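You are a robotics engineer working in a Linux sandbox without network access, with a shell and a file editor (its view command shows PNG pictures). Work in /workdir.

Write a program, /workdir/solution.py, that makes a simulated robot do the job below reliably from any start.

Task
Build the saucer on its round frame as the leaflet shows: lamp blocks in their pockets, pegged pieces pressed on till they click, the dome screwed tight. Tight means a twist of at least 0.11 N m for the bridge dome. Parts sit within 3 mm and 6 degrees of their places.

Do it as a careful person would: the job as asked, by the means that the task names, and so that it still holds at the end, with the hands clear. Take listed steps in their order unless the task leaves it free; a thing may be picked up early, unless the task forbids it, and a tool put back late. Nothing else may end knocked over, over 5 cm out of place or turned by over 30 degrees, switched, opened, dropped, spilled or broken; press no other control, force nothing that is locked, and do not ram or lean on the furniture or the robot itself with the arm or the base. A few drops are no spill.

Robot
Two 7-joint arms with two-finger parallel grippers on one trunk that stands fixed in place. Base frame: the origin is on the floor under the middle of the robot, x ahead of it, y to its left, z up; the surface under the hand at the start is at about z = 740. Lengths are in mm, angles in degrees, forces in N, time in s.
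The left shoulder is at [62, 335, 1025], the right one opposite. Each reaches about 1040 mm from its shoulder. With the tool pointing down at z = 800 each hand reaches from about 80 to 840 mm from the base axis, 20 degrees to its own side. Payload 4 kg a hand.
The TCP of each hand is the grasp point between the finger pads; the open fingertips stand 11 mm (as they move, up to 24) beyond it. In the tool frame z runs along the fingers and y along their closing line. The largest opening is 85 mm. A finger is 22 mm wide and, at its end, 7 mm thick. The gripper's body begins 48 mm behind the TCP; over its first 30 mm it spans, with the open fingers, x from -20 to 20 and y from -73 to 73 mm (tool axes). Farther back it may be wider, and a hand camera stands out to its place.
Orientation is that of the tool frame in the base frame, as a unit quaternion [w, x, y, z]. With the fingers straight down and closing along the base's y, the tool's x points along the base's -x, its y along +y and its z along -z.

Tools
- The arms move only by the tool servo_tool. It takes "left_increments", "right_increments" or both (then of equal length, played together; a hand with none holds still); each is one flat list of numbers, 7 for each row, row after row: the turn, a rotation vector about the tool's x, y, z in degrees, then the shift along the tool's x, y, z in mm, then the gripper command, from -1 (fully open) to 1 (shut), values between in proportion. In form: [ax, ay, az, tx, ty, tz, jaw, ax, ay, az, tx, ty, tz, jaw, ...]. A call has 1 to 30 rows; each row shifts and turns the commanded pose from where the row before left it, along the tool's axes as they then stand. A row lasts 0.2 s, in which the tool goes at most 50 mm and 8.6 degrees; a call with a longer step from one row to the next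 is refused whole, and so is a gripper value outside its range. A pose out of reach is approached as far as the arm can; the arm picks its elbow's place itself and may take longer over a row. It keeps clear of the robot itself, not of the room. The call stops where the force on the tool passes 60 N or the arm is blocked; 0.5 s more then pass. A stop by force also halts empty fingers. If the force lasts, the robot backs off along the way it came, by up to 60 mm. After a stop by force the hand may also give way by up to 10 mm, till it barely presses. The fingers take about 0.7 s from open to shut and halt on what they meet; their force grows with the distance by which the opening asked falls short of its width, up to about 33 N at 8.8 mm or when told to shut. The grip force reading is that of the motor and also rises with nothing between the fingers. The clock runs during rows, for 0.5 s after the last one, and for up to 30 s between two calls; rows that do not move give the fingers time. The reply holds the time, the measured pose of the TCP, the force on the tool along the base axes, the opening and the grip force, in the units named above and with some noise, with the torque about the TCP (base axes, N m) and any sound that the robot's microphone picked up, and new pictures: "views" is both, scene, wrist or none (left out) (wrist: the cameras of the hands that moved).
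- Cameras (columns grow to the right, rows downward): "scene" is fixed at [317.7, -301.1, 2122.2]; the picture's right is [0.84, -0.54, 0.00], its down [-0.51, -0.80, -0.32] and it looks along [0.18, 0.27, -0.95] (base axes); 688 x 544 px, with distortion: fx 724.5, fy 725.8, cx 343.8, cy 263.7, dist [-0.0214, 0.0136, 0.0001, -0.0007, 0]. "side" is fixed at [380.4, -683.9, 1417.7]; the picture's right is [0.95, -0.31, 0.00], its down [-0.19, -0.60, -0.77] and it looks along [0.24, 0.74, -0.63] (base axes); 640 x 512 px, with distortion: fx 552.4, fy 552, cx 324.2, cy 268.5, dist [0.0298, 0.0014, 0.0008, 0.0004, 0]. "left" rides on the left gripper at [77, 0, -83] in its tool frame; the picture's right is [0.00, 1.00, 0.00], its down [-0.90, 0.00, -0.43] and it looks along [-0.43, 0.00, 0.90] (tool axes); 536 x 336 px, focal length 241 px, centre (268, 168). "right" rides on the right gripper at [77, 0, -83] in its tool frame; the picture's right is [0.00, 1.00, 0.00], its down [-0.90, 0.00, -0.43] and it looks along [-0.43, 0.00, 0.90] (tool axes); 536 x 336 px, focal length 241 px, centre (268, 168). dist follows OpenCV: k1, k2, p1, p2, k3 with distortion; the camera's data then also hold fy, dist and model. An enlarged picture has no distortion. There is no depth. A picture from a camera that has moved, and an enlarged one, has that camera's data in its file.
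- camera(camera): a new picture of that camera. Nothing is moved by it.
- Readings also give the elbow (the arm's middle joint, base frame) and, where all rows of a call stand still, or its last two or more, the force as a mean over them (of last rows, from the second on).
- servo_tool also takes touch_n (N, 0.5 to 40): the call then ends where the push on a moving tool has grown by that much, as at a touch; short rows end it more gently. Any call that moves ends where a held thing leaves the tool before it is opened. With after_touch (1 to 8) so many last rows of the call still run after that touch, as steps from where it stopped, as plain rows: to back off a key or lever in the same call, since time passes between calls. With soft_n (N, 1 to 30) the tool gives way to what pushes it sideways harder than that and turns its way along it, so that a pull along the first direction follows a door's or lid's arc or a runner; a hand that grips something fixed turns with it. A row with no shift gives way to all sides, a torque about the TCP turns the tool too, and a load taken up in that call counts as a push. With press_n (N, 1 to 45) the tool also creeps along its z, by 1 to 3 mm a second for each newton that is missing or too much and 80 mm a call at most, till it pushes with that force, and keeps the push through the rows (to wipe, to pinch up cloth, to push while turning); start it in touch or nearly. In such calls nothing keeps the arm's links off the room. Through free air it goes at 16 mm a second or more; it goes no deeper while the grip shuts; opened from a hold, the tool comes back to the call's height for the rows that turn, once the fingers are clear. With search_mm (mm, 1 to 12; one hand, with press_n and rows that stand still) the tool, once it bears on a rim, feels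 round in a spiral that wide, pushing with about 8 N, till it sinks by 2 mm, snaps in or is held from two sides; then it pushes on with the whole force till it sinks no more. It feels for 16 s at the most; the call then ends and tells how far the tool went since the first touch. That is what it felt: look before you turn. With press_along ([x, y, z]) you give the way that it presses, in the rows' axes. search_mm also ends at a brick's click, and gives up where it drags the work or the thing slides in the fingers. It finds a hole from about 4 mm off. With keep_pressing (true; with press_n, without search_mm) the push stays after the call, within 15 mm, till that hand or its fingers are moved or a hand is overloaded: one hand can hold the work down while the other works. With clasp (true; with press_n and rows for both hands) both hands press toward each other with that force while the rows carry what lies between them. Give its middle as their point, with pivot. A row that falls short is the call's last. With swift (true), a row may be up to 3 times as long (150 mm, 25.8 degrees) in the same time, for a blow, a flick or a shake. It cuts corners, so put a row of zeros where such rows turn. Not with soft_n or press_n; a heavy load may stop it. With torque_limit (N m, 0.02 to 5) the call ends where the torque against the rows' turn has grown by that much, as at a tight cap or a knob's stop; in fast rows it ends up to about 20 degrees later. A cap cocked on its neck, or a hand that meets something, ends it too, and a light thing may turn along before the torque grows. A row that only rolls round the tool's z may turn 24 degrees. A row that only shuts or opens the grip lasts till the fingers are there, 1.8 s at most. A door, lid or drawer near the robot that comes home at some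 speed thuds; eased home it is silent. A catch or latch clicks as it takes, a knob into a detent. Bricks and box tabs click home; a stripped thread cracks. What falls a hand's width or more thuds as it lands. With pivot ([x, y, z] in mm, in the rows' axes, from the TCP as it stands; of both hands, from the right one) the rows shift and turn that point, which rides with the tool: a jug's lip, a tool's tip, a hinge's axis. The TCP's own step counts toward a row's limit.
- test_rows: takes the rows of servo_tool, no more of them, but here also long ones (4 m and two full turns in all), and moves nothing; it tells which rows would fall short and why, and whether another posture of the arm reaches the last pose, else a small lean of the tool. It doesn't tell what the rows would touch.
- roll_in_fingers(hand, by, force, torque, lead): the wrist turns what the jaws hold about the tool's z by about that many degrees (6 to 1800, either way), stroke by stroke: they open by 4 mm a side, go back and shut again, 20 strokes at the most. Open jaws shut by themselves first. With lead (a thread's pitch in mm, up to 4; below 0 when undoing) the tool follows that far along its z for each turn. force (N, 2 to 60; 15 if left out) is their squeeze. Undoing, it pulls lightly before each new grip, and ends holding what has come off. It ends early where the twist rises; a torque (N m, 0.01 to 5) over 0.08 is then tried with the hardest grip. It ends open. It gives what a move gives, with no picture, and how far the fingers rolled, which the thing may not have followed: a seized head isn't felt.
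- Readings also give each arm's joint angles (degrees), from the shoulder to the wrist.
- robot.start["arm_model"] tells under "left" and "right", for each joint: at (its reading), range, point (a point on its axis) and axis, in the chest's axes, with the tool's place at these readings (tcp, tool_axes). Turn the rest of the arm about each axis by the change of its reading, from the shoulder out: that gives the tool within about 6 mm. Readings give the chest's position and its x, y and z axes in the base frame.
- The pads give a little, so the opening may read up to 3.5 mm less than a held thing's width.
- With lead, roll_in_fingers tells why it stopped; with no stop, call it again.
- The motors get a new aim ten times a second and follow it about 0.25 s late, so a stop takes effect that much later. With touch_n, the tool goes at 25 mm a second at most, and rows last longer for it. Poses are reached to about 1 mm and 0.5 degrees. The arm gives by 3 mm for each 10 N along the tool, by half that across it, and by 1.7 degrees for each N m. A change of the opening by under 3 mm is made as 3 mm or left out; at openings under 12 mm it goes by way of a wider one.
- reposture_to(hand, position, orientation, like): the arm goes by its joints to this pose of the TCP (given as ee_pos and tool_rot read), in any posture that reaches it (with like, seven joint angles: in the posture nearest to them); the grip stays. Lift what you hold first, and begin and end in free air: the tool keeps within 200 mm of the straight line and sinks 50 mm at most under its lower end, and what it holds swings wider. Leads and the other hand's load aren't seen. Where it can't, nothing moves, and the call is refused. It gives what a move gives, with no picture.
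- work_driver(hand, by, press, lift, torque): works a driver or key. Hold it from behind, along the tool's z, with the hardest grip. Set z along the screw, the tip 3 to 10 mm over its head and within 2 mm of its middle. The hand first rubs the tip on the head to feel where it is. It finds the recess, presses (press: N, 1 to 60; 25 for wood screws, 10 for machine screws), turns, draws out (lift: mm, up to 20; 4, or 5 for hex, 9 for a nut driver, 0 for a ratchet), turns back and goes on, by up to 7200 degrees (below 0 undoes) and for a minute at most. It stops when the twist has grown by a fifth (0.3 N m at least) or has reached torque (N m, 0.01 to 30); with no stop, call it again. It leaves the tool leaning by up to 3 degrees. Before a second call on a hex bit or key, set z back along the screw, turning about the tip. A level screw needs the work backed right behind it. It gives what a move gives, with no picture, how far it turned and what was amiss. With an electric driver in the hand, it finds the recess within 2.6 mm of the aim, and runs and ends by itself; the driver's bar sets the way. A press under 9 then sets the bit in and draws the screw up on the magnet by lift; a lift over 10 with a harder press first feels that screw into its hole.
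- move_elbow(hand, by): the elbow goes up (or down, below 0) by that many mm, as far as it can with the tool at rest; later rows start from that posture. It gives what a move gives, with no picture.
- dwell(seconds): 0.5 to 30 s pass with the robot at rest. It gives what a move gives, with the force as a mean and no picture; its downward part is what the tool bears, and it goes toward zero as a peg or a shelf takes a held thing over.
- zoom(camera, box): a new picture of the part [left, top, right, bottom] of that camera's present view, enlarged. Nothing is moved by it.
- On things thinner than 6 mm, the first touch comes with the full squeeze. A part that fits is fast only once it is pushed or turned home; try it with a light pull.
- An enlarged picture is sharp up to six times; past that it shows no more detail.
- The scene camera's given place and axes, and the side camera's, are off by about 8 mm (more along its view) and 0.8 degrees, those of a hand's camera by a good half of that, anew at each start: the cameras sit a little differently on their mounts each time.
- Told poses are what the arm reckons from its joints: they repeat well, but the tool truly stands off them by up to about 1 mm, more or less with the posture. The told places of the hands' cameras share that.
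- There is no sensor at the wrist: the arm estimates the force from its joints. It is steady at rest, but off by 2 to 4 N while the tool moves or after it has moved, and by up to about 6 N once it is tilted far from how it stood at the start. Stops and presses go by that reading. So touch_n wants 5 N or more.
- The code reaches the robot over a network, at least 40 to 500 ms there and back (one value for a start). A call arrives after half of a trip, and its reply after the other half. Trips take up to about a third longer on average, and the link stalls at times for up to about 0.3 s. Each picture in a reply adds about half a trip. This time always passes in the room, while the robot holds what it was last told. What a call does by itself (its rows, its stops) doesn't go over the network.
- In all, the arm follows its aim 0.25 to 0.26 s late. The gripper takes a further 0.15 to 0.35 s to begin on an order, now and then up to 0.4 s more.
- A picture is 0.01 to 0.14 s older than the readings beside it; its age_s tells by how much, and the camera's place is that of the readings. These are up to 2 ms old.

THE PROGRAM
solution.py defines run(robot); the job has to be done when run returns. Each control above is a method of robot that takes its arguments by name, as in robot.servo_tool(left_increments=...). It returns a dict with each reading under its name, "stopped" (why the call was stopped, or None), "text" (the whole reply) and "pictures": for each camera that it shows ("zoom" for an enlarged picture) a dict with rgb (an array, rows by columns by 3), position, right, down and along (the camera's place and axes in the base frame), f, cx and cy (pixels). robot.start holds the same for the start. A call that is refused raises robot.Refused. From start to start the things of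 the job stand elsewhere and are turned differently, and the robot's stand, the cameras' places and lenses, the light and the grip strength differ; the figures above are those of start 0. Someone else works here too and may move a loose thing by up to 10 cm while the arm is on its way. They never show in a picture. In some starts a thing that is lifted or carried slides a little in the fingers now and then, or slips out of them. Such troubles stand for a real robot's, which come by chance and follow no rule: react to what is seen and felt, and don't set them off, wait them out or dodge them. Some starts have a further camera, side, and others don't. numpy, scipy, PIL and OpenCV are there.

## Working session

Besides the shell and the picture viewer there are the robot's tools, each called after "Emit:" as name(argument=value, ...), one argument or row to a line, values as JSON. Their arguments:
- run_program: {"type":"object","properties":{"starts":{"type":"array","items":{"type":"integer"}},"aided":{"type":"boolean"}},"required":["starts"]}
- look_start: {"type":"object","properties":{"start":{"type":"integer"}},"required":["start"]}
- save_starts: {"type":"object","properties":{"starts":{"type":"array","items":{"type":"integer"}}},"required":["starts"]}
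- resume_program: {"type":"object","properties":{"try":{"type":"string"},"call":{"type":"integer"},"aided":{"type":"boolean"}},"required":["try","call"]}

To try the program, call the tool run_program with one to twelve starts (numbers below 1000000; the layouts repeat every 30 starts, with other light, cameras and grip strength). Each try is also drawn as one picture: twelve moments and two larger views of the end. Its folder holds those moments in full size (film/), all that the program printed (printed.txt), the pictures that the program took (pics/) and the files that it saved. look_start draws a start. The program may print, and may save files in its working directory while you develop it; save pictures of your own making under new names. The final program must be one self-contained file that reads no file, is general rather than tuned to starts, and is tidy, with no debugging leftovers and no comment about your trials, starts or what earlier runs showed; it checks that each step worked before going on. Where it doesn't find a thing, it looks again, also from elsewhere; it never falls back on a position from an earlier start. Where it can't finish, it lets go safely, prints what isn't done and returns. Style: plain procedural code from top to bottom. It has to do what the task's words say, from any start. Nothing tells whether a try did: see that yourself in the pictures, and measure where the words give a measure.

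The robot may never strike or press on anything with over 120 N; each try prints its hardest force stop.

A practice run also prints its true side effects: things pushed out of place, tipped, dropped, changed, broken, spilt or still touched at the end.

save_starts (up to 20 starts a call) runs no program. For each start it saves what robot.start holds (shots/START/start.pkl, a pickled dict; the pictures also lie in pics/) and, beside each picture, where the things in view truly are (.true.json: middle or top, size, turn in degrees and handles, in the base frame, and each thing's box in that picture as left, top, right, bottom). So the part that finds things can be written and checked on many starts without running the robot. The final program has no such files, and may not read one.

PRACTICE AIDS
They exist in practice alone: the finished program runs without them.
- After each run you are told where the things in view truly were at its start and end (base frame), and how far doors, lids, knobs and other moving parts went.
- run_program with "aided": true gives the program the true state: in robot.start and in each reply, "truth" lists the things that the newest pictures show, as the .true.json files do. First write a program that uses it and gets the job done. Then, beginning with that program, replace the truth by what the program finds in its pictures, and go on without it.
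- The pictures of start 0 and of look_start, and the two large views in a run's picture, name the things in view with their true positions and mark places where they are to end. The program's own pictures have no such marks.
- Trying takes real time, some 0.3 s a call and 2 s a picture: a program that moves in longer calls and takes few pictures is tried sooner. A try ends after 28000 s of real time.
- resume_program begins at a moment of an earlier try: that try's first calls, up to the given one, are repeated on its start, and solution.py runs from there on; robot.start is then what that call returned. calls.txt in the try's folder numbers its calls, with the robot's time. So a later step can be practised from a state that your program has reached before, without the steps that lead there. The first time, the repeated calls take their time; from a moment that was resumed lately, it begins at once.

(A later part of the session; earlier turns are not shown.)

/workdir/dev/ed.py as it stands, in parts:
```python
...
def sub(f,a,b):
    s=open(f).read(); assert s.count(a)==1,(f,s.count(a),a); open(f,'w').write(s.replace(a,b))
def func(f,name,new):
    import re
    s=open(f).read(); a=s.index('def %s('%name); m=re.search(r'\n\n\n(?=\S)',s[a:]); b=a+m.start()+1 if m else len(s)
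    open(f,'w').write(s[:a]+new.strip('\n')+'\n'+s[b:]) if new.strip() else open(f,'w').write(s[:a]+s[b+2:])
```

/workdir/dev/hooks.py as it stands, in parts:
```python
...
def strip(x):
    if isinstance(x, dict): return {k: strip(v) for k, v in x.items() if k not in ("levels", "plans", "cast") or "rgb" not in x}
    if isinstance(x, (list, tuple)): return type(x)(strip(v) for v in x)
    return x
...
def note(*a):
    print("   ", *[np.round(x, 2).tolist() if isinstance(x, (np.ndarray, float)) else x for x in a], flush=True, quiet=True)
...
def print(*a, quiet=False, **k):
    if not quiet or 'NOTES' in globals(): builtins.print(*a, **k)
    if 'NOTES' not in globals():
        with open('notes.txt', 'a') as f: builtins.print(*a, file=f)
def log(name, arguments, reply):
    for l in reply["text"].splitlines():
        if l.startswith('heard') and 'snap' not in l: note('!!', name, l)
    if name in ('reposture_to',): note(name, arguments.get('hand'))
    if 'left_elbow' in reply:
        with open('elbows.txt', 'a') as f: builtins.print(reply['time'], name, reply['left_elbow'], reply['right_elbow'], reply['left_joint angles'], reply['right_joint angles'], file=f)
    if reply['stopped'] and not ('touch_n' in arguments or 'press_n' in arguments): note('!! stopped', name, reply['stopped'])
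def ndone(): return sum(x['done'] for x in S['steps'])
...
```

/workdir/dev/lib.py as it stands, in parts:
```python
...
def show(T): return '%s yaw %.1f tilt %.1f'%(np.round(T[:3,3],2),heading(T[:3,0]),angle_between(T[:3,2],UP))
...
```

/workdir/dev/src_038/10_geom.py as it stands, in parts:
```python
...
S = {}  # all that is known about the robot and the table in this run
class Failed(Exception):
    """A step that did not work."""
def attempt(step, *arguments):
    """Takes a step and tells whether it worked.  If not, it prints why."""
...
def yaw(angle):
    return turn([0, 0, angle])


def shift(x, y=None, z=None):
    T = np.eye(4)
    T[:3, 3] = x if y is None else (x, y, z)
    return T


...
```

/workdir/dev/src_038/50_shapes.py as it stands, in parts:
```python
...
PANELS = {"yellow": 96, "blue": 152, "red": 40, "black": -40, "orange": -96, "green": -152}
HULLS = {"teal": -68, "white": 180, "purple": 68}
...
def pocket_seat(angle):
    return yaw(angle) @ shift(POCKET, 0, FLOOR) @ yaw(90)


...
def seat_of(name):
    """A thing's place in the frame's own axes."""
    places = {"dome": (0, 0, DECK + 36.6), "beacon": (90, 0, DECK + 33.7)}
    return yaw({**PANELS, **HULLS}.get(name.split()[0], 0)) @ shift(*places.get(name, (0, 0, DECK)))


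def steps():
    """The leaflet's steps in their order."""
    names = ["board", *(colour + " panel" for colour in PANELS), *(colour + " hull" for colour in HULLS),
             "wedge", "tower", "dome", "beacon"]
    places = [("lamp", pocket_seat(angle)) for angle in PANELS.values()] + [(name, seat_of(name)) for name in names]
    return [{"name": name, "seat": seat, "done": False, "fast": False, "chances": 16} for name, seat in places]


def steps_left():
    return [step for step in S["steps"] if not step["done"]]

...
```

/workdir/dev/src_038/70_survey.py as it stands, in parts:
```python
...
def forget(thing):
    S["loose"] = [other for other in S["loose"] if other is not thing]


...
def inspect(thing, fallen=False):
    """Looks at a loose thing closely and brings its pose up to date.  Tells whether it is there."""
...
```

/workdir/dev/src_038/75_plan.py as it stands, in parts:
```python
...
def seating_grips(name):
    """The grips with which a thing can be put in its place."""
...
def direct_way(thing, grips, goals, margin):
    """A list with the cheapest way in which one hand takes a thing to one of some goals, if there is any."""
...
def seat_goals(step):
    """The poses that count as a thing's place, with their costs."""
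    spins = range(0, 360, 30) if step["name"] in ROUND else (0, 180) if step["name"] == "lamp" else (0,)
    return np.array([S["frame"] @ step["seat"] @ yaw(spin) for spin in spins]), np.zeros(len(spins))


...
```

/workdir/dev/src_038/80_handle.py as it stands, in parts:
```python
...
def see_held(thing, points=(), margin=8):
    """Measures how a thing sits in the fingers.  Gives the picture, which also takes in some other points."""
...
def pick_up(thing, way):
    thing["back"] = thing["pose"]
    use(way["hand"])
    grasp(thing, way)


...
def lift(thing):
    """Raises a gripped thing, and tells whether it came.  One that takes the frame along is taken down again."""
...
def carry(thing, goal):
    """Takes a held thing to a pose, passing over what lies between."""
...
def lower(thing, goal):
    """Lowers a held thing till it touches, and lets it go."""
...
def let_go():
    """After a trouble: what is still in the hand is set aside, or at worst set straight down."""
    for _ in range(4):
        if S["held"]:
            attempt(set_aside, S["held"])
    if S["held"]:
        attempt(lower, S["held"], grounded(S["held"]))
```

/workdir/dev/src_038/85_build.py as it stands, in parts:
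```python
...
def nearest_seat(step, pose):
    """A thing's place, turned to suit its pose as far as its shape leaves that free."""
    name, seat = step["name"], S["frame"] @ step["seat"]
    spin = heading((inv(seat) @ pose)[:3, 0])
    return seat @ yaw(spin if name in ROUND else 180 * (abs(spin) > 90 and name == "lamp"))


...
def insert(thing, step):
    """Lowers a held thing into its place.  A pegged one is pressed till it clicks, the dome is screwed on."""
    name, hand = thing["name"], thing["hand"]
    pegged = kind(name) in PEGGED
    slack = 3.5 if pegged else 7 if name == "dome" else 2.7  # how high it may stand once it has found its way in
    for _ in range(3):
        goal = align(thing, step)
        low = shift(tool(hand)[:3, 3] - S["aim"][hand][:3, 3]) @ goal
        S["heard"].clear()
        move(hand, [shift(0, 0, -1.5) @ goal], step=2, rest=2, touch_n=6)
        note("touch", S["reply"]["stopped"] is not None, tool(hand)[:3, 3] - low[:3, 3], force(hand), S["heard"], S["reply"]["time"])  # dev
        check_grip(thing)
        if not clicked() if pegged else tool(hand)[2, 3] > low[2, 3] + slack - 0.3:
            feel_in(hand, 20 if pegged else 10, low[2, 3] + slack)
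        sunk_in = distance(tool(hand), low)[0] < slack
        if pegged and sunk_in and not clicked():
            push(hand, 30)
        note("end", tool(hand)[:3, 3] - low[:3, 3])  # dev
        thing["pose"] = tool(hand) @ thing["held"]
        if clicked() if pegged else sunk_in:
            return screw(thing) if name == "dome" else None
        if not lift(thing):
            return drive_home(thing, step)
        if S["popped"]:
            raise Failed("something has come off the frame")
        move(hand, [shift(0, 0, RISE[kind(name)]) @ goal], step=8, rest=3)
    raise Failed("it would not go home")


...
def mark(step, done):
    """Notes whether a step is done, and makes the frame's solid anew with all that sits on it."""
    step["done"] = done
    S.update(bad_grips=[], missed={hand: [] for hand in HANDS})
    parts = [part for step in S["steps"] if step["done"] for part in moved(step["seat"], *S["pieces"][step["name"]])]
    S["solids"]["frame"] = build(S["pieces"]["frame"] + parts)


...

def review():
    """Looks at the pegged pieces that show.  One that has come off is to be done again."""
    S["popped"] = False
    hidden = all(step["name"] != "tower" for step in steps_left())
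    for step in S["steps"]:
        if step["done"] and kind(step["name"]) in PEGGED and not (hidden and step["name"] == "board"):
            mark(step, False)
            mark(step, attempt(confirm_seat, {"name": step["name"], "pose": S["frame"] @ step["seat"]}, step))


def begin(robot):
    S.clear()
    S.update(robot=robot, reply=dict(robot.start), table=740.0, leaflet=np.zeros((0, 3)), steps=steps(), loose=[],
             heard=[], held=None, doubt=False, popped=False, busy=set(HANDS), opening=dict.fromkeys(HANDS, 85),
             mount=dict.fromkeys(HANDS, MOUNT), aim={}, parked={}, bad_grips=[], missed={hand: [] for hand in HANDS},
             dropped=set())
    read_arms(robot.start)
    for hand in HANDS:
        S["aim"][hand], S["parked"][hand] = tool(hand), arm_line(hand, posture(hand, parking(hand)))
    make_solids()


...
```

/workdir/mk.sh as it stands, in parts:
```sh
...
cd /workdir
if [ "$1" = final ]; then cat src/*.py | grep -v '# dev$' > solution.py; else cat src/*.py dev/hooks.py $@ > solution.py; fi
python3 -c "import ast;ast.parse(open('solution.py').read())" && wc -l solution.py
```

View /workdir/runs/038_start2072/film.png

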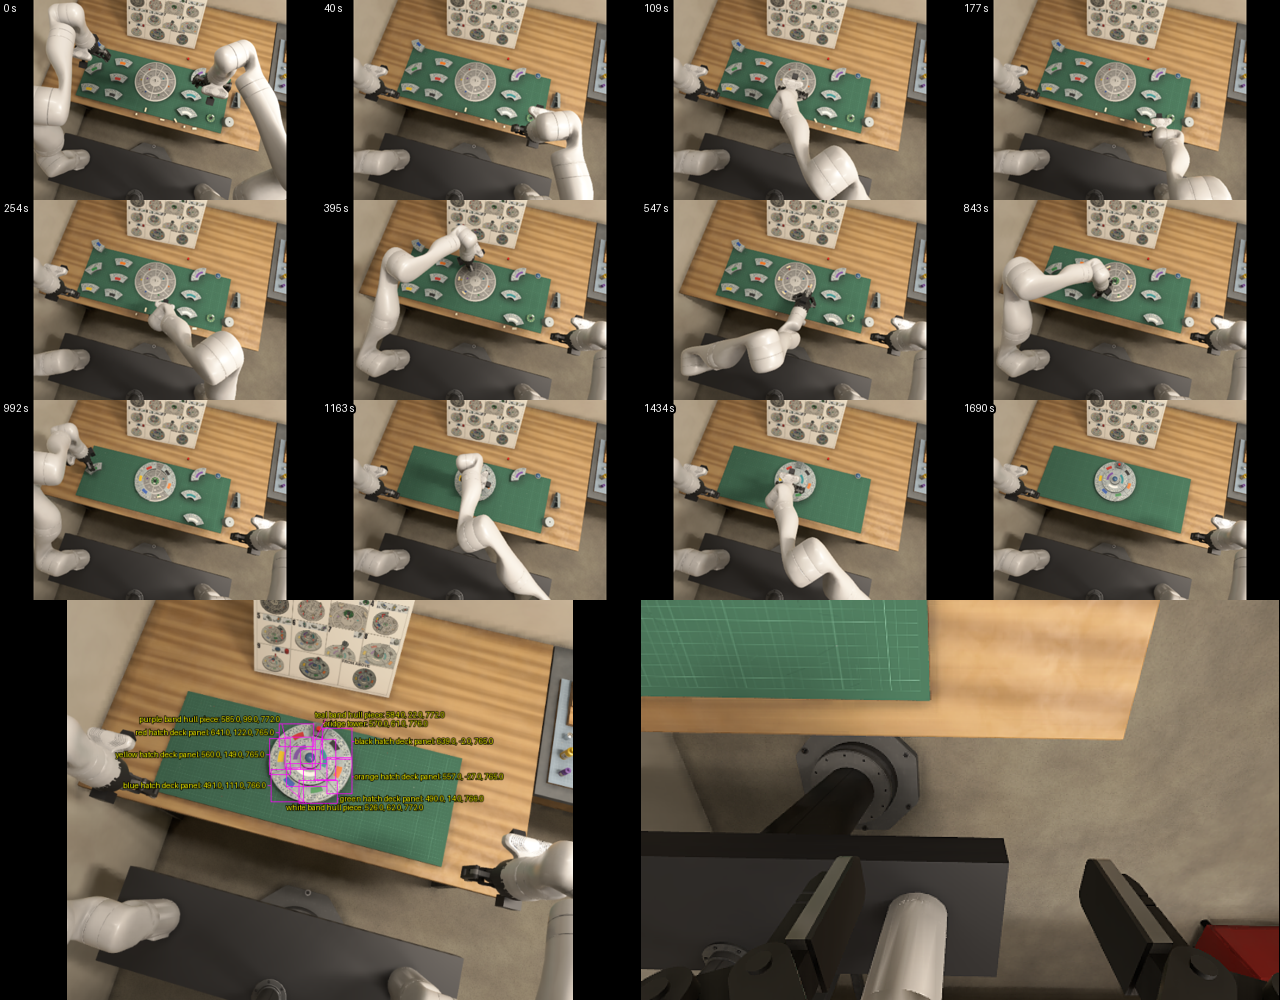

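```bash
cd /workdir && awk '/^[0-9]+ /{name=$0} /touch|press|follows/{print name " :: " $0}' runs/038_start2041/notes.txt | cut -c1-200 | sed -n 7,40p; python3 - <<'EOF'
import glob,re
n=bad=0;m=[]
for f in glob.glob('/workdir/runs/03[05-8]_*/notes.txt'):
    L=open(f).read().splitlines();name=''
    for i,l in enumerate(L):
        if re.match(r'\d+ ',l): name=l.split(' t ')[0]
        if l.strip().startswith('placed') and l.split()[-1]=='2':
            m.append((name.split()[-1],l.split()[1],L[i+1].split()[1:]))
print(len(m)); print([x for x in m if x[0]=='lamp'][:60])
EOF
```

```text
6 board t 494.5 cpu 61 ::     touch True [-0.82, 0.12, 25.85] [-0.3, -0.6, -2.3] [] 534.2
6 board t 494.5 cpu 61 ::     press 20 ['the right tool went since the first touch: [0.0, 0.0, -5.2]', 'heard: snap'] [-0.7, 0.6, 1.9] 16.1 539.7
7 yellow panel t 544.6 cpu 66 ::     touch True [0.72, -0.02, 6.05] [-0.3, 0.8, 1.9] [] 579.4
7 yellow panel t 544.6 cpu 66 ::     press 20 ['the left tool went since the first touch: [-0.3, 0.0, -5.1]', 'heard: snap'] [-0.8, -1.4, 1.5] 45.9 584.5
8 blue panel t 589.5 cpu 68 ::     touch True [0.22, -0.29, 6.25] [0.7, 1.4, 1.2] [] 617.6
8 blue panel t 589.5 cpu 68 ::     press 20 ['the left tool went since the first touch: [0.2, 0.9, -5.3]', 'heard: snap'] [1.3, -0.5, 0.5] 45.9 624.6
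9 red panel t 629.9 cpu 69 ::     touch True [0.49, -0.43, 6.27] [0.3, -0.8, 2.1] [] 655.9
9 red panel t 629.9 cpu 69 ::     press 20 ['the left tool went since the first touch: [-0.2, 0.5, -5.3]', 'heard: snap'] [0.8, -1.6, 2.7] 45.9 662.2
10 black panel t 667.1 cpu 71 ::     touch True [0.14, 0.4, 5.11] [0.0, -1.1, 0.2] [] 703.0
10 black panel t 667.1 cpu 71 ::     press 20 ['the right tool went since the first touch: [0.2, 0.2, -4.7]', 'heard: snap'] [1.6, 2.2, -0.1] 45.9 709.2
11 orange panel t 714.2 cpu 72 ::     touch True [0.14, 0.08, 6.43] [0.1, 0.7, 3.2] [] 747.4
11 orange panel t 714.2 cpu 72 ::     press 20 ['the left tool went since the first touch: [-0.1, -0.1, -5.2]', 'heard: snap'] [0.7, 2.0, 0.7] 45.9 752.1
12 green panel t 757.1 cpu 74 ::     touch True [0.59, -0.33, 6.63] [0.2, 1.7, 2.7] [] 786.7
12 green panel t 757.1 cpu 74 ::     press 20 ['the left tool went since the first touch: [0.2, -0.4, -5.7]', 'heard: snap'] [1.7, 0.1, 2.7] 45.9 791.2
13 teal hull t 796.3 cpu 75 ::     touch True [0.18, 0.12, 13.41] [-0.8, -0.3, -0.2] [] 832.5
13 teal hull t 796.3 cpu 75 ::     press 20 ['the right tool went since the first touch: [-0.1, -0.2, -7.6]', 'heard: snap'] [0.6, -0.2, 0.3] 45.3 840.6
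14 white hull t 845.5 cpu 77 ::     touch True [0.26, -0.58, 6.51] [0.8, -1.3, -0.6] [] 875.5
14 white hull t 845.5 cpu 77 ::     press 20 ['the right tool went since the first touch: [-0.2, 0.4, -5.4]', 'heard: snap'] [0.6, -1.6, 0.4] 45.3 879.1
15 purple hull t 884.0 cpu 78 ::     touch True [-0.19, 0.19, 6.87] [-0.4, -0.6, 0.6] [] 910.1
15 purple hull t 884.0 cpu 78 ::     press 20 ['the right tool went since the first touch: [0.2, 0.3, -6.1]', 'heard: snap'] [0.3, -0.6, 0.7] 45.3 913.8
16 wedge t 918.8 cpu 80 ::     touch True [-0.19, -0.34, 5.42] [0.3, 2.1, 1.5] [] 951.8
16 wedge t 918.8 cpu 80 ::     press 20 ['the right tool went since the first touch: [2.0, 0.1, -4.3]'] [-2.0, 0.0, 1.9] 26.0 965.3
16 wedge t 918.8 cpu 80 ::     press 30 [] [-11.5, -6.8, 28.6] 26.0 968.3
17 tower t 978.4 cpu 83 ::     touch False [0.49, 0.52, 0.02] [-0.8, -1.1, 4.7] [] 1012.1
18 dome t 1023.6 cpu 85 ::     touch True [-0.23, -0.02, 4.18] [1.6, -0.6, 0.6] [] 1080.8
19 beacon t 1247.3 cpu 88 ::     touch True [0.24, -0.2, 6.69] [0.2, 1.2, 1.6] [] 1274.0
19 beacon t 1247.3 cpu 88 ::     press 20 ['the right tool went since the first touch: [-0.8, -0.1, -6.5]', 'heard: snap'] [0.1, -0.3, 3.3] 13.6 1277.4
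117
[('lamp', '0.69', ['5.64', '2.02', '1.4']), ('lamp', '0.75', ['1.7', '4.48', '0.73']), ('lamp', '0.77', ['3.22', '2.66', '5.72'])]
```

```bash
cd /workdir && awk '/^16 wedge/,/^17 tower/' runs/038_start2041/notes.txt | cut -c1-220; grep -h "press 30" -A4 runs/0[23]*/notes.txt | cut -c1-170 | head -60
```

```text
16 wedge t 918.8 cpu 80
    inspect wedge right 0.93 [477.07, -348.52, 763.75] 0.1  [0.17, -0.47, -1.05]
    mat 0.95 [-0.16, -0.39]
    sits 423.18 -8.03 36.91
    pregrasp right 5 42 5.22 0.91 [0.45, 0.39, 0.75]
    down None [-0.22, 0.65, 0.2] [0.3, -0.7, -0.1]
    gap 26.0 26 [0.0, -1.1, -0.1]
    held 26.0 0.83 [0.12, 0.09, 0.36] [0.09, 0.52, -0.14]
    held 26.0 0.83 [-0.04, -0.05, -0.01] [0.1, -0.02, -0.02]
    frame 0.92 [0.13, 0.28, 0.27] -0.1
    room 6.34 True 4.5
    align 0.35 43.42 0.17
    held 26.0 0.83 [-0.06, -0.06, 0.18] [0.17, -0.11, -0.01]
    frame 0.92 [-0.13, -0.01, -0.18] -0.1
    room 6.44 True 4.62
    align 0.51 31.73 0.42
    touch True [-0.19, -0.34, 5.42] [0.3, 2.1, 1.5] [] 951.8
    press 20 ['the right tool went since the first touch: [2.0, 0.1, -4.3]'] [-2.0, 0.0, 1.9] 26.0 965.3
    press 30 [] [-11.5, -6.8, 28.6] 26.0 968.3
    end [2.41, -0.24, -1.78]
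    frame 0.92 [0.45, 0.06, -0.47] -0.04
    placed 0.88 1
    sits 0.6 0.95 0.73
17 tower t 978.4 cpu 83
    press 30 [] [0.0, 1.8, 23.1] 52.8 408.2
    frame 0.86 [-0.39, -0.46, 1.6] 0.05
    placed 0.36 1
    sits 8.68 -2.35 1.46
    frame 0.9 [0.1, 0.2, 0.0] 0.03
--
    press 30 ['heard: snap'] [-10.7, 5.1, 29.1] 46.0 773.8
    end [1.68, 1.28, -3.27]
    frame 0.86 [-0.01, 0.05, -0.14] -0.05
    placed 0.88 1
    sits 0.27 0.7 1.22
--
    press 30 ['heard: snap'] [-9.3, 6.7, 29.7] 46.0 878.6
    end [0.15, 0.17, -1.06]
    frame 0.83 [0.38, -0.08, 0.2] -0.2
    placed 0.87 1
    sits 0.43 1.47 0.61
--
    press 30 ['heard: snap'] [-11.0, 10.8, 29.1] 46.4 849.4
    end [-0.18, 0.23, -1.02]
    frame 0.87 [0.13, -0.15, -0.03] 0.04
    placed 0.93 1
    sits 0.55 1.57 0.9
--
    press 30 ['heard: snap'] [-5.9, 5.5, 29.5] 45.6 840.3
    end [-1.11, -0.13, -0.72]
    frame 0.84 [-0.08, 0.16, -0.13] 0.02
    placed 0.94 1
    sits 0.25 0.88 0.75
--
    press 30 ['heard: snap'] [-11.9, 10.4, 30.2] 46.1 946.1
    end [1.34, -0.45, -0.74]
    frame 0.85 [0.18, -0.45, -0.09] -0.08
    placed 0.95 1
    sits 0.71 1.27 1.31
--
    press 30 ['heard: snap'] [-8.5, 5.2, 29.6] 46.0 809.0
    end [-0.16, 0.13, 0.06]
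    frame 0.89 [-0.06, 0.02, -0.14] -0.0
    placed 0.88 1
    sits 0.61 1.11 1.11
--
    press 30 ['heard: snap'] [-14.0, 8.9, 29.2] 46.0 875.0
    end [0.6, -0.13, 0.46]
    frame 0.9 [-0.2, -0.49, -0.13] -0.06
    placed 0.95 1
    sits 0.62 1.47 1.19
--
    press 30 ['heard: snap'] [-4.3, -7.4, 29.5] 44.8 1111.1
    end [0.14, -0.12, -0.26]
    frame 0.83 [-0.1, 0.34, 0.12] -0.37
    placed 0.85 1
    sits 0.44 0.28 1.73
--
    press 30 ['heard: snap'] [-5.7, -5.8, 29.8] 45.2 1040.3
    end [-0.88, -0.17, -1.0]
    frame 0.9 [0.07, 0.15, 0.13] 0.6
    placed 0.94 1
    sits 0.13 -0.16 1.3
--
```

```bash
cd /workdir && cat > /tmp/e6.py <<'EOF'
exec(open('dev/ed.py').read())
B='src/85_build.py'; SH='src/50_shapes.py'
func(SH,'steps','''
def steps():
    """The leaflet's steps in their order.  The cover is the piece that later hides a step's own."""
    panels = [colour + " panel" for colour in PANELS]
    names = ["board", *panels, *(colour + " hull" for colour in HULLS), "wedge", "tower", "dome", "beacon"]
    places = [("lamp", pocket_seat(angle), panel) for angle, panel in zip(PANELS.values(), panels)]
    places += [(name, seat_of(name), "tower" if name == "board" else None) for name in names]
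    return [{"name": name, "seat": seat, "cover": cover, "done": False, "fast": False, "chances": 16}
            for name, seat, cover in places]
''')
func(B,'review','''
def review():
    """Looks at the lamps and the pegged pieces that show.  One that is out of its place is to be done again."""
    S["amiss"] = False
    done = [step["name"] for step in S["steps"] if step["done"]]
    for step in S["steps"]:
        if step["done"] and step["cover"] not in done and step["name"] not in ("tower", "dome"):
            thing = {"name": step["name"], "pose": S["frame"] @ step["seat"], "troubles": 0, "fallen": True}
            mark(step, False)
            if attempt(confirm_seat, thing, step):
                mark(step, True)
            else:
                S["loose"].append(thing)
''')
sub(B,'''    raise Failed("it would not go home")''','''    S["amiss"] = True
    raise Failed("it would not go home")''')
sub('dev/hooks.py',"""if l.startswith('heard') and 'snap' not in l: note('!!', name, l)""","""if l.startswith('heard') and ('snap' not in l or not ('press_n' in arguments or 'touch_n' in arguments)): note('!!', name, l)""")
EOF
python3 /tmp/e6.py; sed -i 's/S\["popped"\]/S["amiss"]/g; s/popped=False/amiss=False/' src/*.py; grep -n "amiss" src/*.py; cat > dev/nudge.py <<'EOF'

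# stress test: puts a seated lamp out of its pocket before its panel comes
_install = install
NUDGED = set()
def install(step):
    k = ndone()
    if k in NUDGES and k not in NUDGED and step["name"] != "lamp":
        NUDGED.add(k); s0 = S["steps"][k - 7]
        mark(s0, False)
        thing = {"name": "lamp", "pose": S["frame"] @ s0["seat"], "troubles": 0}; S["loose"].append(thing)
        try:
            inspect(thing)
            ways = direct_way(thing, seating_grips("lamp"), seat_goals(s0), .7)
            pick_up(thing, ways[0]); lift(thing)
            goal = nearest_seat(s0, thing["pose"]) @ NUDGES[k]
            carry(thing, shift(0, 0, 12) @ goal); see_held(thing); lower(thing, goal)
            print("NUDGED", k, S["reply"]["time"], quiet=True)
        except Failed as e:
            print("NUDGE FAILED", e); let_go()
        forget(thing); mark(s0, True)
    _install(step)
NUDGES = {7: shift(0, 4.5, 4.8), 9: shift(6, 0, 4.8), 11: shift(0, 0, 4.8) @ yaw(35)}
EOF
./mk.sh dev/nudge.py
```

```text
src/30_move.py:29:    S["amiss"] |= any("pop" in sound for sound in sounds)
src/85_build.py:138:        if S["amiss"]:
src/85_build.py:141:    S["amiss"] = True
src/85_build.py:267:    S["amiss"] = False
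src/85_build.py:282:             heard=[], held=None, doubt=False, amiss=False, busy=set(HANDS), opening=dict.fromkeys(HANDS, 85),
src/85_build.py:297:            if S["amiss"]:
2621 solution.py
```

Emit:
run_program(
  starts=[2041,2196],
)

```text
start 2041: the program crashed; ended at 895 s after 484 calls; force stops 0; side effects: none; picture: runs/039_start2041/film.png
truly, at the start (base frame, mm): window lamp block middle [420.0, 138.0, 752.0], turned -177.0 degrees; window lamp block middle [439.0, 187.0, 756.0], turned 100.0 degrees; window lamp block middle [485.0, 191.0, 756.0], turned 90.0 degrees; window lamp block middle [456.0, -11.0, 756.0], turned 0.0 degrees; window lamp block middle [416.0, -56.0, 744.0], turned -114.0 degrees; window lamp block middle [456.0, -95.0, 756.0], turned 0.0 degrees; bridge tower middle [652.0, -387.0, 768.0], turned -95.0 degrees; red hatch deck panel middle [588.0, 224.0, 757.0], turned -126.0 degrees; yellow hatch deck panel middle [460.0, 424.0, 757.0], turned -39.0 degrees; blue hatch deck panel middle [722.0, 362.0, 757.0], turned 146.0 degrees; green hatch deck panel middle [586.0, 368.0, 757.0], turned 64.0 degrees; orange hatch deck panel middle [744.0, 206.0, 757.0], turned -26.0 degrees; black hatch deck panel middle [456.0, 263.0, 757.0], turned -176.0 degrees; purple band hull piece middle [761.0, -237.0, 762.0], turned -37.0 degrees; white band hull piece middle [451.0, -188.0, 764.0], turned -133.0 degrees; teal band hull piece middle [624.0, -243.0, 764.0], turned 131.0 degrees
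truly, at the end (base frame, mm): window lamp block middle [610.0, -83.0, 759.0], turned 174.0 degrees; window lamp block middle [537.0, 54.0, 759.0], turned -118.0 degrees; window lamp block middle [611.0, 103.0, 760.0], turned -174.0 degrees; window lamp block middle [692.0, 70.0, 763.0], turned -55.0 degrees; window lamp block middle [537.0, -33.0, 759.0], turned -62.0 degrees; window lamp block middle [692.0, -50.0, 759.0], turned 50.0 degrees; bridge tower middle [652.0, -387.0, 768.0], turned -95.0 degrees; red hatch deck panel middle [691.0, 72.0, 766.0], turned -90.0 degrees; yellow hatch deck panel middle [610.0, 99.0, 766.0], turned -90.0 degrees; blue hatch deck panel middle [541.0, 59.0, 765.0], turned -90.0 degrees; green hatch deck panel middle [586.0, 368.0, 757.0], turned 64.0 degrees; orange hatch deck panel middle [744.0, 206.0, 757.0], turned -26.0 degrees; black hatch deck panel middle [691.0, -51.0, 765.0], turned -90.0 degrees; purple band hull piece middle [761.0, -237.0, 762.0], turned -37.0 degrees; white band hull piece middle [451.0, -188.0, 764.0], turned -133.0 degrees; teal band hull piece middle [624.0, -243.0, 764.0], turned 131.0 degrees
red panel: it does not sit right
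Traceback (most recent call last):
  File "solution.py", line 2553, in run
    install(steps_left()[0])
    ~~~~~~~^^^^^^^^^^^^^^^^^
  File "solution.py", line 2613, in install
    pick_up(thing, ways[0]); lift(thing)
                   ~~~~^^^
IndexError: list index out of range

start 2196: the program crashed; ended at 679 s after 364 calls; force stops 0; side effects: none; picture: runs/039_start2196/film.png
truly, at the start (base frame, mm): window lamp block middle [351.0, 181.0, 756.0], turned 31.0 degrees; window lamp block middle [366.0, 144.0, 756.0], turned -141.0 degrees; window lamp block middle [317.0, 82.0, 744.0], turned -82.0 degrees; window lamp block middle [356.0, 39.0, 756.0], turned 0.0 degrees; window lamp block middle [317.0, 0.0, 744.0], turned 120.0 degrees; window lamp block middle [367.0, 99.0, 756.0], turned 3.0 degrees; bridge tower middle [545.0, -290.0, 768.0], turned -90.0 degrees; red hatch deck panel middle [488.0, 274.0, 757.0], turned -126.0 degrees; yellow hatch deck panel middle [355.0, 465.0, 757.0], turned 146.0 degrees; blue hatch deck panel middle [664.0, 466.0, 753.0], turned -56.0 degrees; green hatch deck panel middle [486.0, 418.0, 757.0], turned 64.0 degrees; orange hatch deck panel middle [642.0, 262.0, 757.0], turned -106.0 degrees; black hatch deck panel middle [390.0, 270.0, 757.0], turned -53.0 degrees; purple band hull piece middle [653.0, -223.0, 763.0], turned 79.0 degrees; white band hull piece middle [389.0, -171.0, 764.0], turned 62.0 degrees; teal band hull piece middle [515.0, -146.0, 764.0], turned -43.0 degrees
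truly, at the end (base frame, mm): window lamp block middle [510.0, 153.0, 760.0], turned 6.0 degrees; window lamp block middle [592.0, 0.0, 759.0], turned -130.0 degrees; window lamp block middle [510.0, -34.0, 759.0], turned -6.0 degrees; window lamp block middle [592.0, 121.0, 759.0], turned -50.0 degrees; window lamp block middle [437.0, 16.0, 759.0], turned -62.0 degrees; window lamp block middle [437.0, 104.0, 759.0], turned 62.0 degrees; bridge tower middle [545.0, -290.0, 768.0], turned -90.0 degrees; red hatch deck panel middle [488.0, 274.0, 757.0], turned -126.0 degrees; yellow hatch deck panel middle [509.0, 148.0, 765.0], turned -90.0 degrees; blue hatch deck panel middle [441.0, 109.0, 765.0], turned -90.0 degrees; green hatch deck panel middle [486.0, 418.0, 757.0], turned 64.0 degrees; orange hatch deck panel middle [642.0, 262.0, 757.0], turned -106.0 degrees; black hatch deck panel middle [390.0, 270.0, 757.0], turned -53.0 degrees; purple band hull piece middle [653.0, -223.0, 763.0], turned 79.0 degrees; white band hull piece middle [389.0, -171.0, 764.0], turned 62.0 degrees; teal band hull piece middle [515.0, -146.0, 764.0], turned -43.0 degrees
Traceback (most recent call last):
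  File "solution.py", line 2553, in run
    install(steps_left()[0])
    ~~~~~~~^^^^^^^^^^^^^^^^^
  File "solution.py", line 2613, in install
    pick_up(thing, ways[0]); lift(thing)
                   ~~~~^^^
IndexError: list index out of range
```

```bash
cd /workdir && ls && diff -r src dev/src_038; wc -l src/*.py; cat src/85_build.py
```

```text
dev
mk.sh
pics
runs
shots
solution.py
src
start0
v
diff -r src/30_move.py dev/src_038/30_move.py
29c29
<     S["amiss"] |= any("pop" in sound for sound in sounds)
---
>     S["popped"] |= any("pop" in sound for sound in sounds)
diff -r src/50_shapes.py dev/src_038/50_shapes.py
274,280c274,278
<     """The leaflet's steps in their order.  The cover is the piece that later hides a step's own."""
<     panels = [colour + " panel" for colour in PANELS]
<     names = ["board", *panels, *(colour + " hull" for colour in HULLS), "wedge", "tower", "dome", "beacon"]
<     places = [("lamp", pocket_seat(angle), panel) for angle, panel in zip(PANELS.values(), panels)]
<     places += [(name, seat_of(name), "tower" if name == "board" else None) for name in names]
<     return [{"name": name, "seat": seat, "cover": cover, "done": False, "fast": False, "chances": 16}
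<             for name, seat, cover in places]
---
>     """The leaflet's steps in their order."""
>     names = ["board", *(colour + " panel" for colour in PANELS), *(colour + " hull" for colour in HULLS),
>              "wedge", "tower", "dome", "beacon"]
>     places = [("lamp", pocket_seat(angle)) for angle in PANELS.values()] + [(name, seat_of(name)) for name in names]
>     return [{"name": name, "seat": seat, "done": False, "fast": False, "chances": 16} for name, seat in places]
diff -r src/85_build.py dev/src_038/85_build.py
138c138
<         if S["amiss"]:
---
>         if S["popped"]:
141d140
<     S["amiss"] = True
266,268c265,267
<     """Looks at the lamps and the pegged pieces that show.  One that is out of its place is to be done again."""
<     S["amiss"] = False
<     done = [step["name"] for step in S["steps"] if step["done"]]
---
>     """Looks at the pegged pieces that show.  One that has come off is to be done again."""
>     S["popped"] = False
>     hidden = all(step["name"] != "tower" for step in steps_left())
270,271c269
<         if step["done"] and step["cover"] not in done and step["name"] not in ("tower", "dome"):
<             thing = {"name": step["name"], "pose": S["frame"] @ step["seat"], "troubles": 0, "fallen": True}
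---
>         if step["done"] and kind(step["name"]) in PEGGED and not (hidden and step["name"] == "board"):
273,276c271
<             if attempt(confirm_seat, thing, step):
<                 mark(step, True)
<             else:
<                 S["loose"].append(thing)
---
>             mark(step, attempt(confirm_seat, {"name": step["name"], "pose": S["frame"] @ step["seat"]}, step))
282c277
<              heard=[], held=None, doubt=False, amiss=False, busy=set(HANDS), opening=dict.fromkeys(HANDS, 85),
---
>              heard=[], held=None, doubt=False, popped=False, busy=set(HANDS), opening=dict.fromkeys(HANDS, 85),
297c292
<             if S["amiss"]:
---
>             if S["popped"]:
   117 src/10_geom.py
   116 src/20_arm.py
   200 src/30_move.py
    56 src/40_cam.py
   302 src/50_shapes.py
    31 src/55_gripper.py
   157 src/60_fit.py
   334 src/65_search.py
   390 src/70_survey.py
   310 src/75_plan.py
   244 src/80_handle.py
   303 src/85_build.py
  2560 total


# ---------------------------------------------------------------- putting things in their places

# how high over its place a thing is lined up
RISE = {"lamp": 8, "board": 49, "panel": 10, "hull": 18, "wedge": 32, "tower": 49, "dome": 12, "beacon": 12}
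PEGGED = ("board", "panel", "hull", "wedge", "beacon")
TWIST = 0.22  # N m, twice what counts as tight, since the arm only estimates it


def nearest_seat(step, pose):
    """A thing's place, turned to suit its pose as far as its shape leaves that free."""
    name, seat = step["name"], S["frame"] @ step["seat"]
    spin = heading((inv(seat) @ pose)[:3, 0])
    return seat @ yaw(spin if name in ROUND else 180 * (abs(spin) > 90 and name == "lamp"))


def off_seat(step, pose):
    """How far a thing's middle lies beside its place and above it, and by how much it is turned."""
    target, centre = nearest_seat(step, pose), solid_of(step)["centre"]
    miss = apply(pose, centre) - apply(target, centre)
    return np.hypot(*miss[:2]), miss[2], distance(pose, target)[1]


def see_frame(views, thing, pose):
    """Brings the frame's pose up to date from pictures in which a thing hides a part of it."""
    solid, hiding = S["solids"]["frame"], [(solid_of(thing), pose)]
    frame, met, _ = fit(solid, S["frame"], views, (3, 2, 1, 0.5), (2, 2, 0.7, 0.1, 0.1, 0.5), hiding)
    if met < 0.7:
        frame, met, _ = best_fit(solid, around(frame, 6), views, (5, 3, 2, 1, 0.5), (5, 5, 0.7, 0.1, 0.1, 3), hiding)
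    keep("align", thing["name"], views, pose, frame)  # dev
    note("frame", met, frame[:3, 3] - S["frame"][:3, 3], heading(frame[:3, 0]))  # dev
    if met < 0.6:
        S["doubt"] = True
        raise Failed("the frame is no longer where it was")
    S["frame"] = shift(frame[:3, 3]) @ yaw(heading(frame[:3, 0]))


def align(thing, step):
    """Lines a held thing up over its place, seeing both in one picture.  Gives the pose to aim at for the place."""
    name, hand, solid = thing["name"], thing["hand"], solid_of(thing)
    rise, drop = RISE[kind(name)], 0 if kind(name) in PEGGED else 1.5
    for _ in range(4):
        view = see_held(thing, apply(S["frame"] @ step["seat"], solid["points"]), 35 if solid["size"] < 30 else 15)
        pose = view["tool"] @ thing["held"]
        see_frame([view], thing, pose)
        T = nearest_seat(step, pose) @ inv(thing["held"])
        room = clearance(shift(0, 0, drop) @ T, gap(hand), obstacles())
        note("room", room, within_reach(hand, T), 180 - tilt(T))  # dev
        if room < 0.2 or not within_reach(hand, T) or name == "dome" and tilt(T) < 177:
            raise Failed("it does not lie right in the fingers")
        beside, above, turned = off_seat(step, pose)
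        note("align", beside, above, turned)  # dev
        goal = from_picture(view, T)
        if beside < 1 and abs(above - rise) < 2 and turned < 1.5:
            break
        move(hand, [shift(0, 0, rise) @ goal], step=8, rest=3)
    return goal


def push(hand, newtons, rows=12, **options):
    send(hand, still(rows), press_n=newtons, press_along=(-tool(hand)[2, :3]).tolist(), **options)
    note("press", newtons, [l for l in S["reply"]["text"].splitlines() if "went" in l or "heard" in l], force(hand), gap(hand), S["reply"]["time"])  # dev
    unload(hand)


def clicked():
    return any("snap" in sound or "click" in sound for sound in S["heard"])


def feel_in(hand, newtons, height):
    """Pushes down and feels round for the hole, till a click, till the tool is under a height or sinks no more."""
    for _ in range(3):
        before = tool(hand)[2, 3]
        push(hand, newtons, rows=5, search_mm=3)
        if clicked() or not height < tool(hand)[2, 3] < before - 2:
            break


def turn_dome(thing, degrees, torque):
    """Turns the dome by a few strokes and tells what stopped them, if anything.

    The open fingers, which tend to climb, first go back to just over the tower.
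    """
    hand = thing["hand"]
    if gap(hand) > thing["width"] + 4:
        height = (S["frame"] @ seat_of("dome"))[2, 3] + 3 + fingertip(thing["width"])
        move(hand, [shift(*thing["pose"][:2, 3], height) @ yaw(heading(tool(hand)[:3, 1]) - 90) @ DOWN], step=5, rest=1)
    reply = call("roll_in_fingers", hand=hand, by=degrees, force=20, torque=torque, lead=float(np.sign(degrees)))
    S["aim"][hand], S["opening"][hand] = tool(hand), gap(hand)
    note("roll", [l for l in reply["text"].splitlines() if not l.startswith(("left", "right", "chest"))], tool(hand)[:3, 3] - (S["frame"] @ seat_of("dome"))[:3, 3] - fingertip(32) * UP, gap(hand))  # dev
    if gap(hand) < thing["width"] - 4:
        squeeze(hand, thing["width"] + 16)
    return reply["stopped"] or ""


def screw(thing):
    """Screws the dome down till the twist is there twice in a row.  The fingers end open."""
    stops = 0
    for _ in range(12):
        stops = stops + 1 if "twist" in turn_dome(thing, 320, TWIST) else 0
        if stops == 2:
            return
    release(thing)
    raise Failed("it did not get tight")


def unscrew(thing):
    for _ in range(6):
        if turn_dome(thing, -320, 3 * TWIST):
            break
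    squeeze(thing["hand"], 0)


def insert(thing, step):
    """Lowers a held thing into its place.  A pegged one is pressed till it clicks, the dome is screwed on."""
    name, hand = thing["name"], thing["hand"]
    pegged = kind(name) in PEGGED
    slack = 3.5 if pegged else 7 if name == "dome" else 2.7  # how high it may stand once it has found its way in
    for _ in range(3):
        goal = align(thing, step)
        low = shift(tool(hand)[:3, 3] - S["aim"][hand][:3, 3]) @ goal
        S["heard"].clear()
        move(hand, [shift(0, 0, -1.5) @ goal], step=2, rest=2, touch_n=6)
        note("touch", S["reply"]["stopped"] is not None, tool(hand)[:3, 3] - low[:3, 3], force(hand), S["heard"], S["reply"]["time"])  # dev
        check_grip(thing)
        if not clicked() if pegged else tool(hand)[2, 3] > low[2, 3] + slack - 0.3:
            feel_in(hand, 20 if pegged else 10, low[2, 3] + slack)
        sunk_in = distance(tool(hand), low)[0] < slack
        if pegged and sunk_in and not clicked():
            push(hand, 30)
        note("end", tool(hand)[:3, 3] - low[:3, 3])  # dev
        thing["pose"] = tool(hand) @ thing["held"]
        if clicked() if pegged else sunk_in:
            return screw(thing) if name == "dome" else None
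        if not lift(thing):
            return drive_home(thing, step)
        if S["amiss"]:
            raise Failed("something has come off the frame")
        move(hand, [shift(0, 0, RISE[kind(name)]) @ goal], step=8, rest=3)
    S["amiss"] = True
    raise Failed("it would not go home")


def drive_home(thing, step):
    """Finishes a gripped thing that already holds on the frame."""
    beside, _, turned = off_seat(step, thing["pose"])
    if thing["name"] == "dome" and on_post(middle(thing)):
        screw(thing)
    elif beside < 4 and turned < 8:
        push(thing["hand"], 30)
    else:
        release(thing)
        raise Failed("it is stuck")


def sits(step, pose):
    beside, above, turned = off_seat(step, pose)
    note("sits", beside, above, turned)  # dev
    return beside < 2 and abs(above) < 2.2 and turned < 4


def seated(thing, step, views, sure):
    """Whether some pictures show a thing in its place, with at least a given share of its edges."""
    target = nearest_seat(step, thing["pose"])
    starts = slid(thing["name"], target, target[:3, 0]) + [thing["pose"], shift(0, 0, 5) @ target]
    pose, met, _ = best_fit(solid_of(thing), starts, views, (3, 2, 1, 0.5), (3, 3, 3, 5, 5, 5),
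                            [(S["solids"]["frame"], S["frame"])])
    see_frame(views, thing, pose)
    note("placed", met, len(views))  # dev
    return sits(step, pose) and met > sure


def confirm_seat(thing, step):
    if not seated(thing, step, close_views(thing), 0.6):
        raise Failed("it does not sit right")


def check_seat(thing, step):
    """Looks whether a thing that has been let go sits in its place, and from two more sides if in doubt."""
    hand, solid = thing["hand"], solid_of(thing)
    squeeze(hand, 85)
    view = picture_of(hand, apply(S["frame"] @ step["seat"], solid["points"]), 35 if solid["size"] < 30 else 20)
    if not seated(thing, step, [view], 0.85):
        confirm_seat(thing, step)


def urgency(thing):
    """Things that have fallen or lie on the frame come first, then those that stand upright and gave no trouble."""
    return "fallen" not in thing, 100 * thing["troubles"] + tilt(thing["pose"]) + 200 * ~on_frame(middle(thing))


def locate(name):
    """The loose thing of a name that is best to begin with, freshly looked at."""
    for again in range(3):
        if again or S["doubt"]:
            look_over(low=again > 1)
            S["doubt"] = False
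        things = [thing for thing in S["loose"] if thing["name"] == name]
        if things:
            thing = min(things, key=urgency)
            if (not thing.pop("fallen", False) or inspect(thing, fallen=True)) and inspect(thing):
                return thing
    raise Failed("it was not found")


def advance(thing, step):
    """Brings a thing into its place, or at least into a better lie.  Tells whether it is in place."""
    name = thing["name"]
    if sits(step, thing["pose"]) and (step["fast"] or name in ("lamp", "tower")):
        return True
    ways = direct_way(thing, seating_grips(name), seat_goals(step), 0.7)
    aside = [] if ways else detour(thing)
    if aside:
        rearrange(thing, aside)
        return False
    ways = ways or passing_ways(thing, seating_grips(name), seat_goals(step), 0.7)
    if not ways:
        slide(thing)
        return False
    pick_up(thing, ways[0])
    threaded = name == "dome" and on_post(middle(thing))
    if threaded and step["fast"]:
        unscrew(thing)
        threaded = False
    step["fast"] = False
    if not threaded and lift(thing):
        bring(thing, ways, RISE[kind(name)] + 12)
        insert(thing, step)
    else:
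        drive_home(thing, step)
    step["fast"] = True
    release(thing)
    check_seat(thing, step)
    return True


def mark(step, done):
    """Notes whether a step is done, and makes the frame's solid anew with all that sits on it."""
    step["done"] = done
    S.update(bad_grips=[], missed={hand: [] for hand in HANDS})
    parts = [part for step in S["steps"] if step["done"] for part in moved(step["seat"], *S["pieces"][step["name"]])]
    S["solids"]["frame"] = build(S["pieces"]["frame"] + parts)


def install(step):
    """One try at a step of the leaflet."""
    thing = None
    step["chances"] -= 1
    try:
        thing = locate(step["name"])
        if advance(thing, step):
            forget(thing)
            mark(step, True)
    except (Failed, np.linalg.LinAlgError) as trouble:
        print(f"{step['name']}: {trouble}")
        let_go()
        if thing:
            thing["troubles"] += 1
            S["doubt"] |= thing["troubles"] % 3 == 0
        else:
            step["chances"] -= 4


def review():
    """Looks at the lamps and the pegged pieces that show.  One that is out of its place is to be done again."""
    S["amiss"] = False
    done = [step["name"] for step in S["steps"] if step["done"]]
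    for step in S["steps"]:
        if step["done"] and step["cover"] not in done and step["name"] not in ("tower", "dome"):
            thing = {"name": step["name"], "pose": S["frame"] @ step["seat"], "troubles": 0, "fallen": True}
            mark(step, False)
            if attempt(confirm_seat, thing, step):
                mark(step, True)
            else:
                S["loose"].append(thing)


def begin(robot):
    S.clear()
    S.update(robot=robot, reply=dict(robot.start), table=740.0, leaflet=np.zeros((0, 3)), steps=steps(), loose=[],
             heard=[], held=None, doubt=False, amiss=False, busy=set(HANDS), opening=dict.fromkeys(HANDS, 85),
             mount=dict.fromkeys(HANDS, MOUNT), aim={}, parked={}, bad_grips=[], missed={hand: [] for hand in HANDS},
             dropped=set())
    read_arms(robot.start)
    for hand in HANDS:
        S["aim"][hand], S["parked"][hand] = tool(hand), arm_line(hand, posture(hand, parking(hand)))
    make_solids()


def run(robot):
    begin(robot)
    if attempt(survey, False) or attempt(survey, True):
        while steps_left() and steps_left()[0]["chances"] > 0:
            checkpoint(steps_left()[0])  # dev
            install(steps_left()[0])
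            if S["amiss"]:
                review()
        finale()  # dev
    for hand in sorted(S["busy"]):
        attempt(park, hand)
    left = [step["name"] for step in steps_left()]
    print("Not done: " + ", ".join(left) if left else "The saucer is built.")
```

```bash
cd /workdir && cat dev/nudge.py mk.sh dev/hooks.py
```

```text
# stress test: puts a seated lamp out of its pocket before its panel comes
_install = install
NUDGED = set()
def install(step):
    k = ndone()
    if k in NUDGES and k not in NUDGED and step["name"] != "lamp":
        NUDGED.add(k); s0 = S["steps"][k - 7]
        mark(s0, False)
        thing = {"name": "lamp", "pose": S["frame"] @ s0["seat"], "troubles": 0}; S["loose"].append(thing)
        try:
            inspect(thing)
            ways = direct_way(thing, seating_grips("lamp"), seat_goals(s0), .7)
            pick_up(thing, ways[0]); lift(thing)
            goal = nearest_seat(s0, thing["pose"]) @ NUDGES[k]
            carry(thing, shift(0, 0, 12) @ goal); see_held(thing); lower(thing, goal)
            print("NUDGED", k, S["reply"]["time"], quiet=True)
        except Failed as e:
            print("NUDGE FAILED", e); let_go()
        forget(thing); mark(s0, True)
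    _install(step)
NUDGES = {7: shift(0, 4.5, 4.8), 9: shift(6, 0, 4.8), 11: shift(0, 0, 4.8) @ yaw(35)}
#!/bin/bash
cd /workdir
if [ "$1" = final ]; then cat src/*.py | grep -v '# dev$' > solution.py; else cat src/*.py dev/hooks.py $@ > solution.py; fi
python3 -c "import ast;ast.parse(open('solution.py').read())" && wc -l solution.py

import pickle, time, os
DEBUG = []; CALLS = [0]; T0 = time.process_time()
def strip(x):
    if isinstance(x, dict): return {k: strip(v) for k, v in x.items() if k not in ("levels", "plans", "cast") or "rgb" not in x}
    if isinstance(x, (list, tuple)): return type(x)(strip(v) for v in x)
    return x
def state(): return strip({k: v for k, v in S.items() if k not in ("robot", "solids", "pieces", "reply")})
def keep(*a):
    with open('debug.pkl', 'ab') as f: pickle.dump(strip(a) + ({'done': ndone(), 'mount': S['mount']},), f)
def note(*a):
    print("   ", *[np.round(x, 2).tolist() if isinstance(x, (np.ndarray, float)) else x for x in a], flush=True, quiet=True)
import builtins
def print(*a, quiet=False, **k):
    if not quiet or 'NOTES' in globals(): builtins.print(*a, **k)
    if 'NOTES' not in globals():
        with open('notes.txt', 'a') as f: builtins.print(*a, file=f)
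def log(name, arguments, reply):
    for l in reply["text"].splitlines():
        if l.startswith('heard') and ('snap' not in l or not ('press_n' in arguments or 'touch_n' in arguments)): note('!!', name, l)
    if name in ('reposture_to',): note(name, arguments.get('hand'))
    if 'left_elbow' in reply:
        with open('elbows.txt', 'a') as f: builtins.print(reply['time'], name, reply['left_elbow'], reply['right_elbow'], reply['left_joint angles'], reply['right_joint angles'], file=f)
    if reply['stopped'] and not ('touch_n' in arguments or 'press_n' in arguments): note('!! stopped', name, reply['stopped'])
def ndone(): return sum(x['done'] for x in S['steps'])
LAST=[None]
def checkpoint(step):
    if step is LAST[0]: return
    LAST[0]=step
    print(ndone(), step['name'], 't', S['reply']['time'], 'cpu', round(time.process_time() - T0), flush=True, quiet=True)
    pickle.dump({**state(), 'time': S['reply']['time']}, open('cp%02d.pkl' % ndone(), 'wb'))
    pickle.dump(state(), open('state.pkl', 'wb'))
def restore(path):
    S['dropped']=set(); S.update(pickle.load(open(path, 'rb'))); make_solids()
    if 'done' in S:
        S['steps']=steps()
        for x in S['steps'][:len(S.pop('done'))]: x['done']=True
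    mark(S['steps'][0], S['steps'][0]['done'])
def finale(): pass
```

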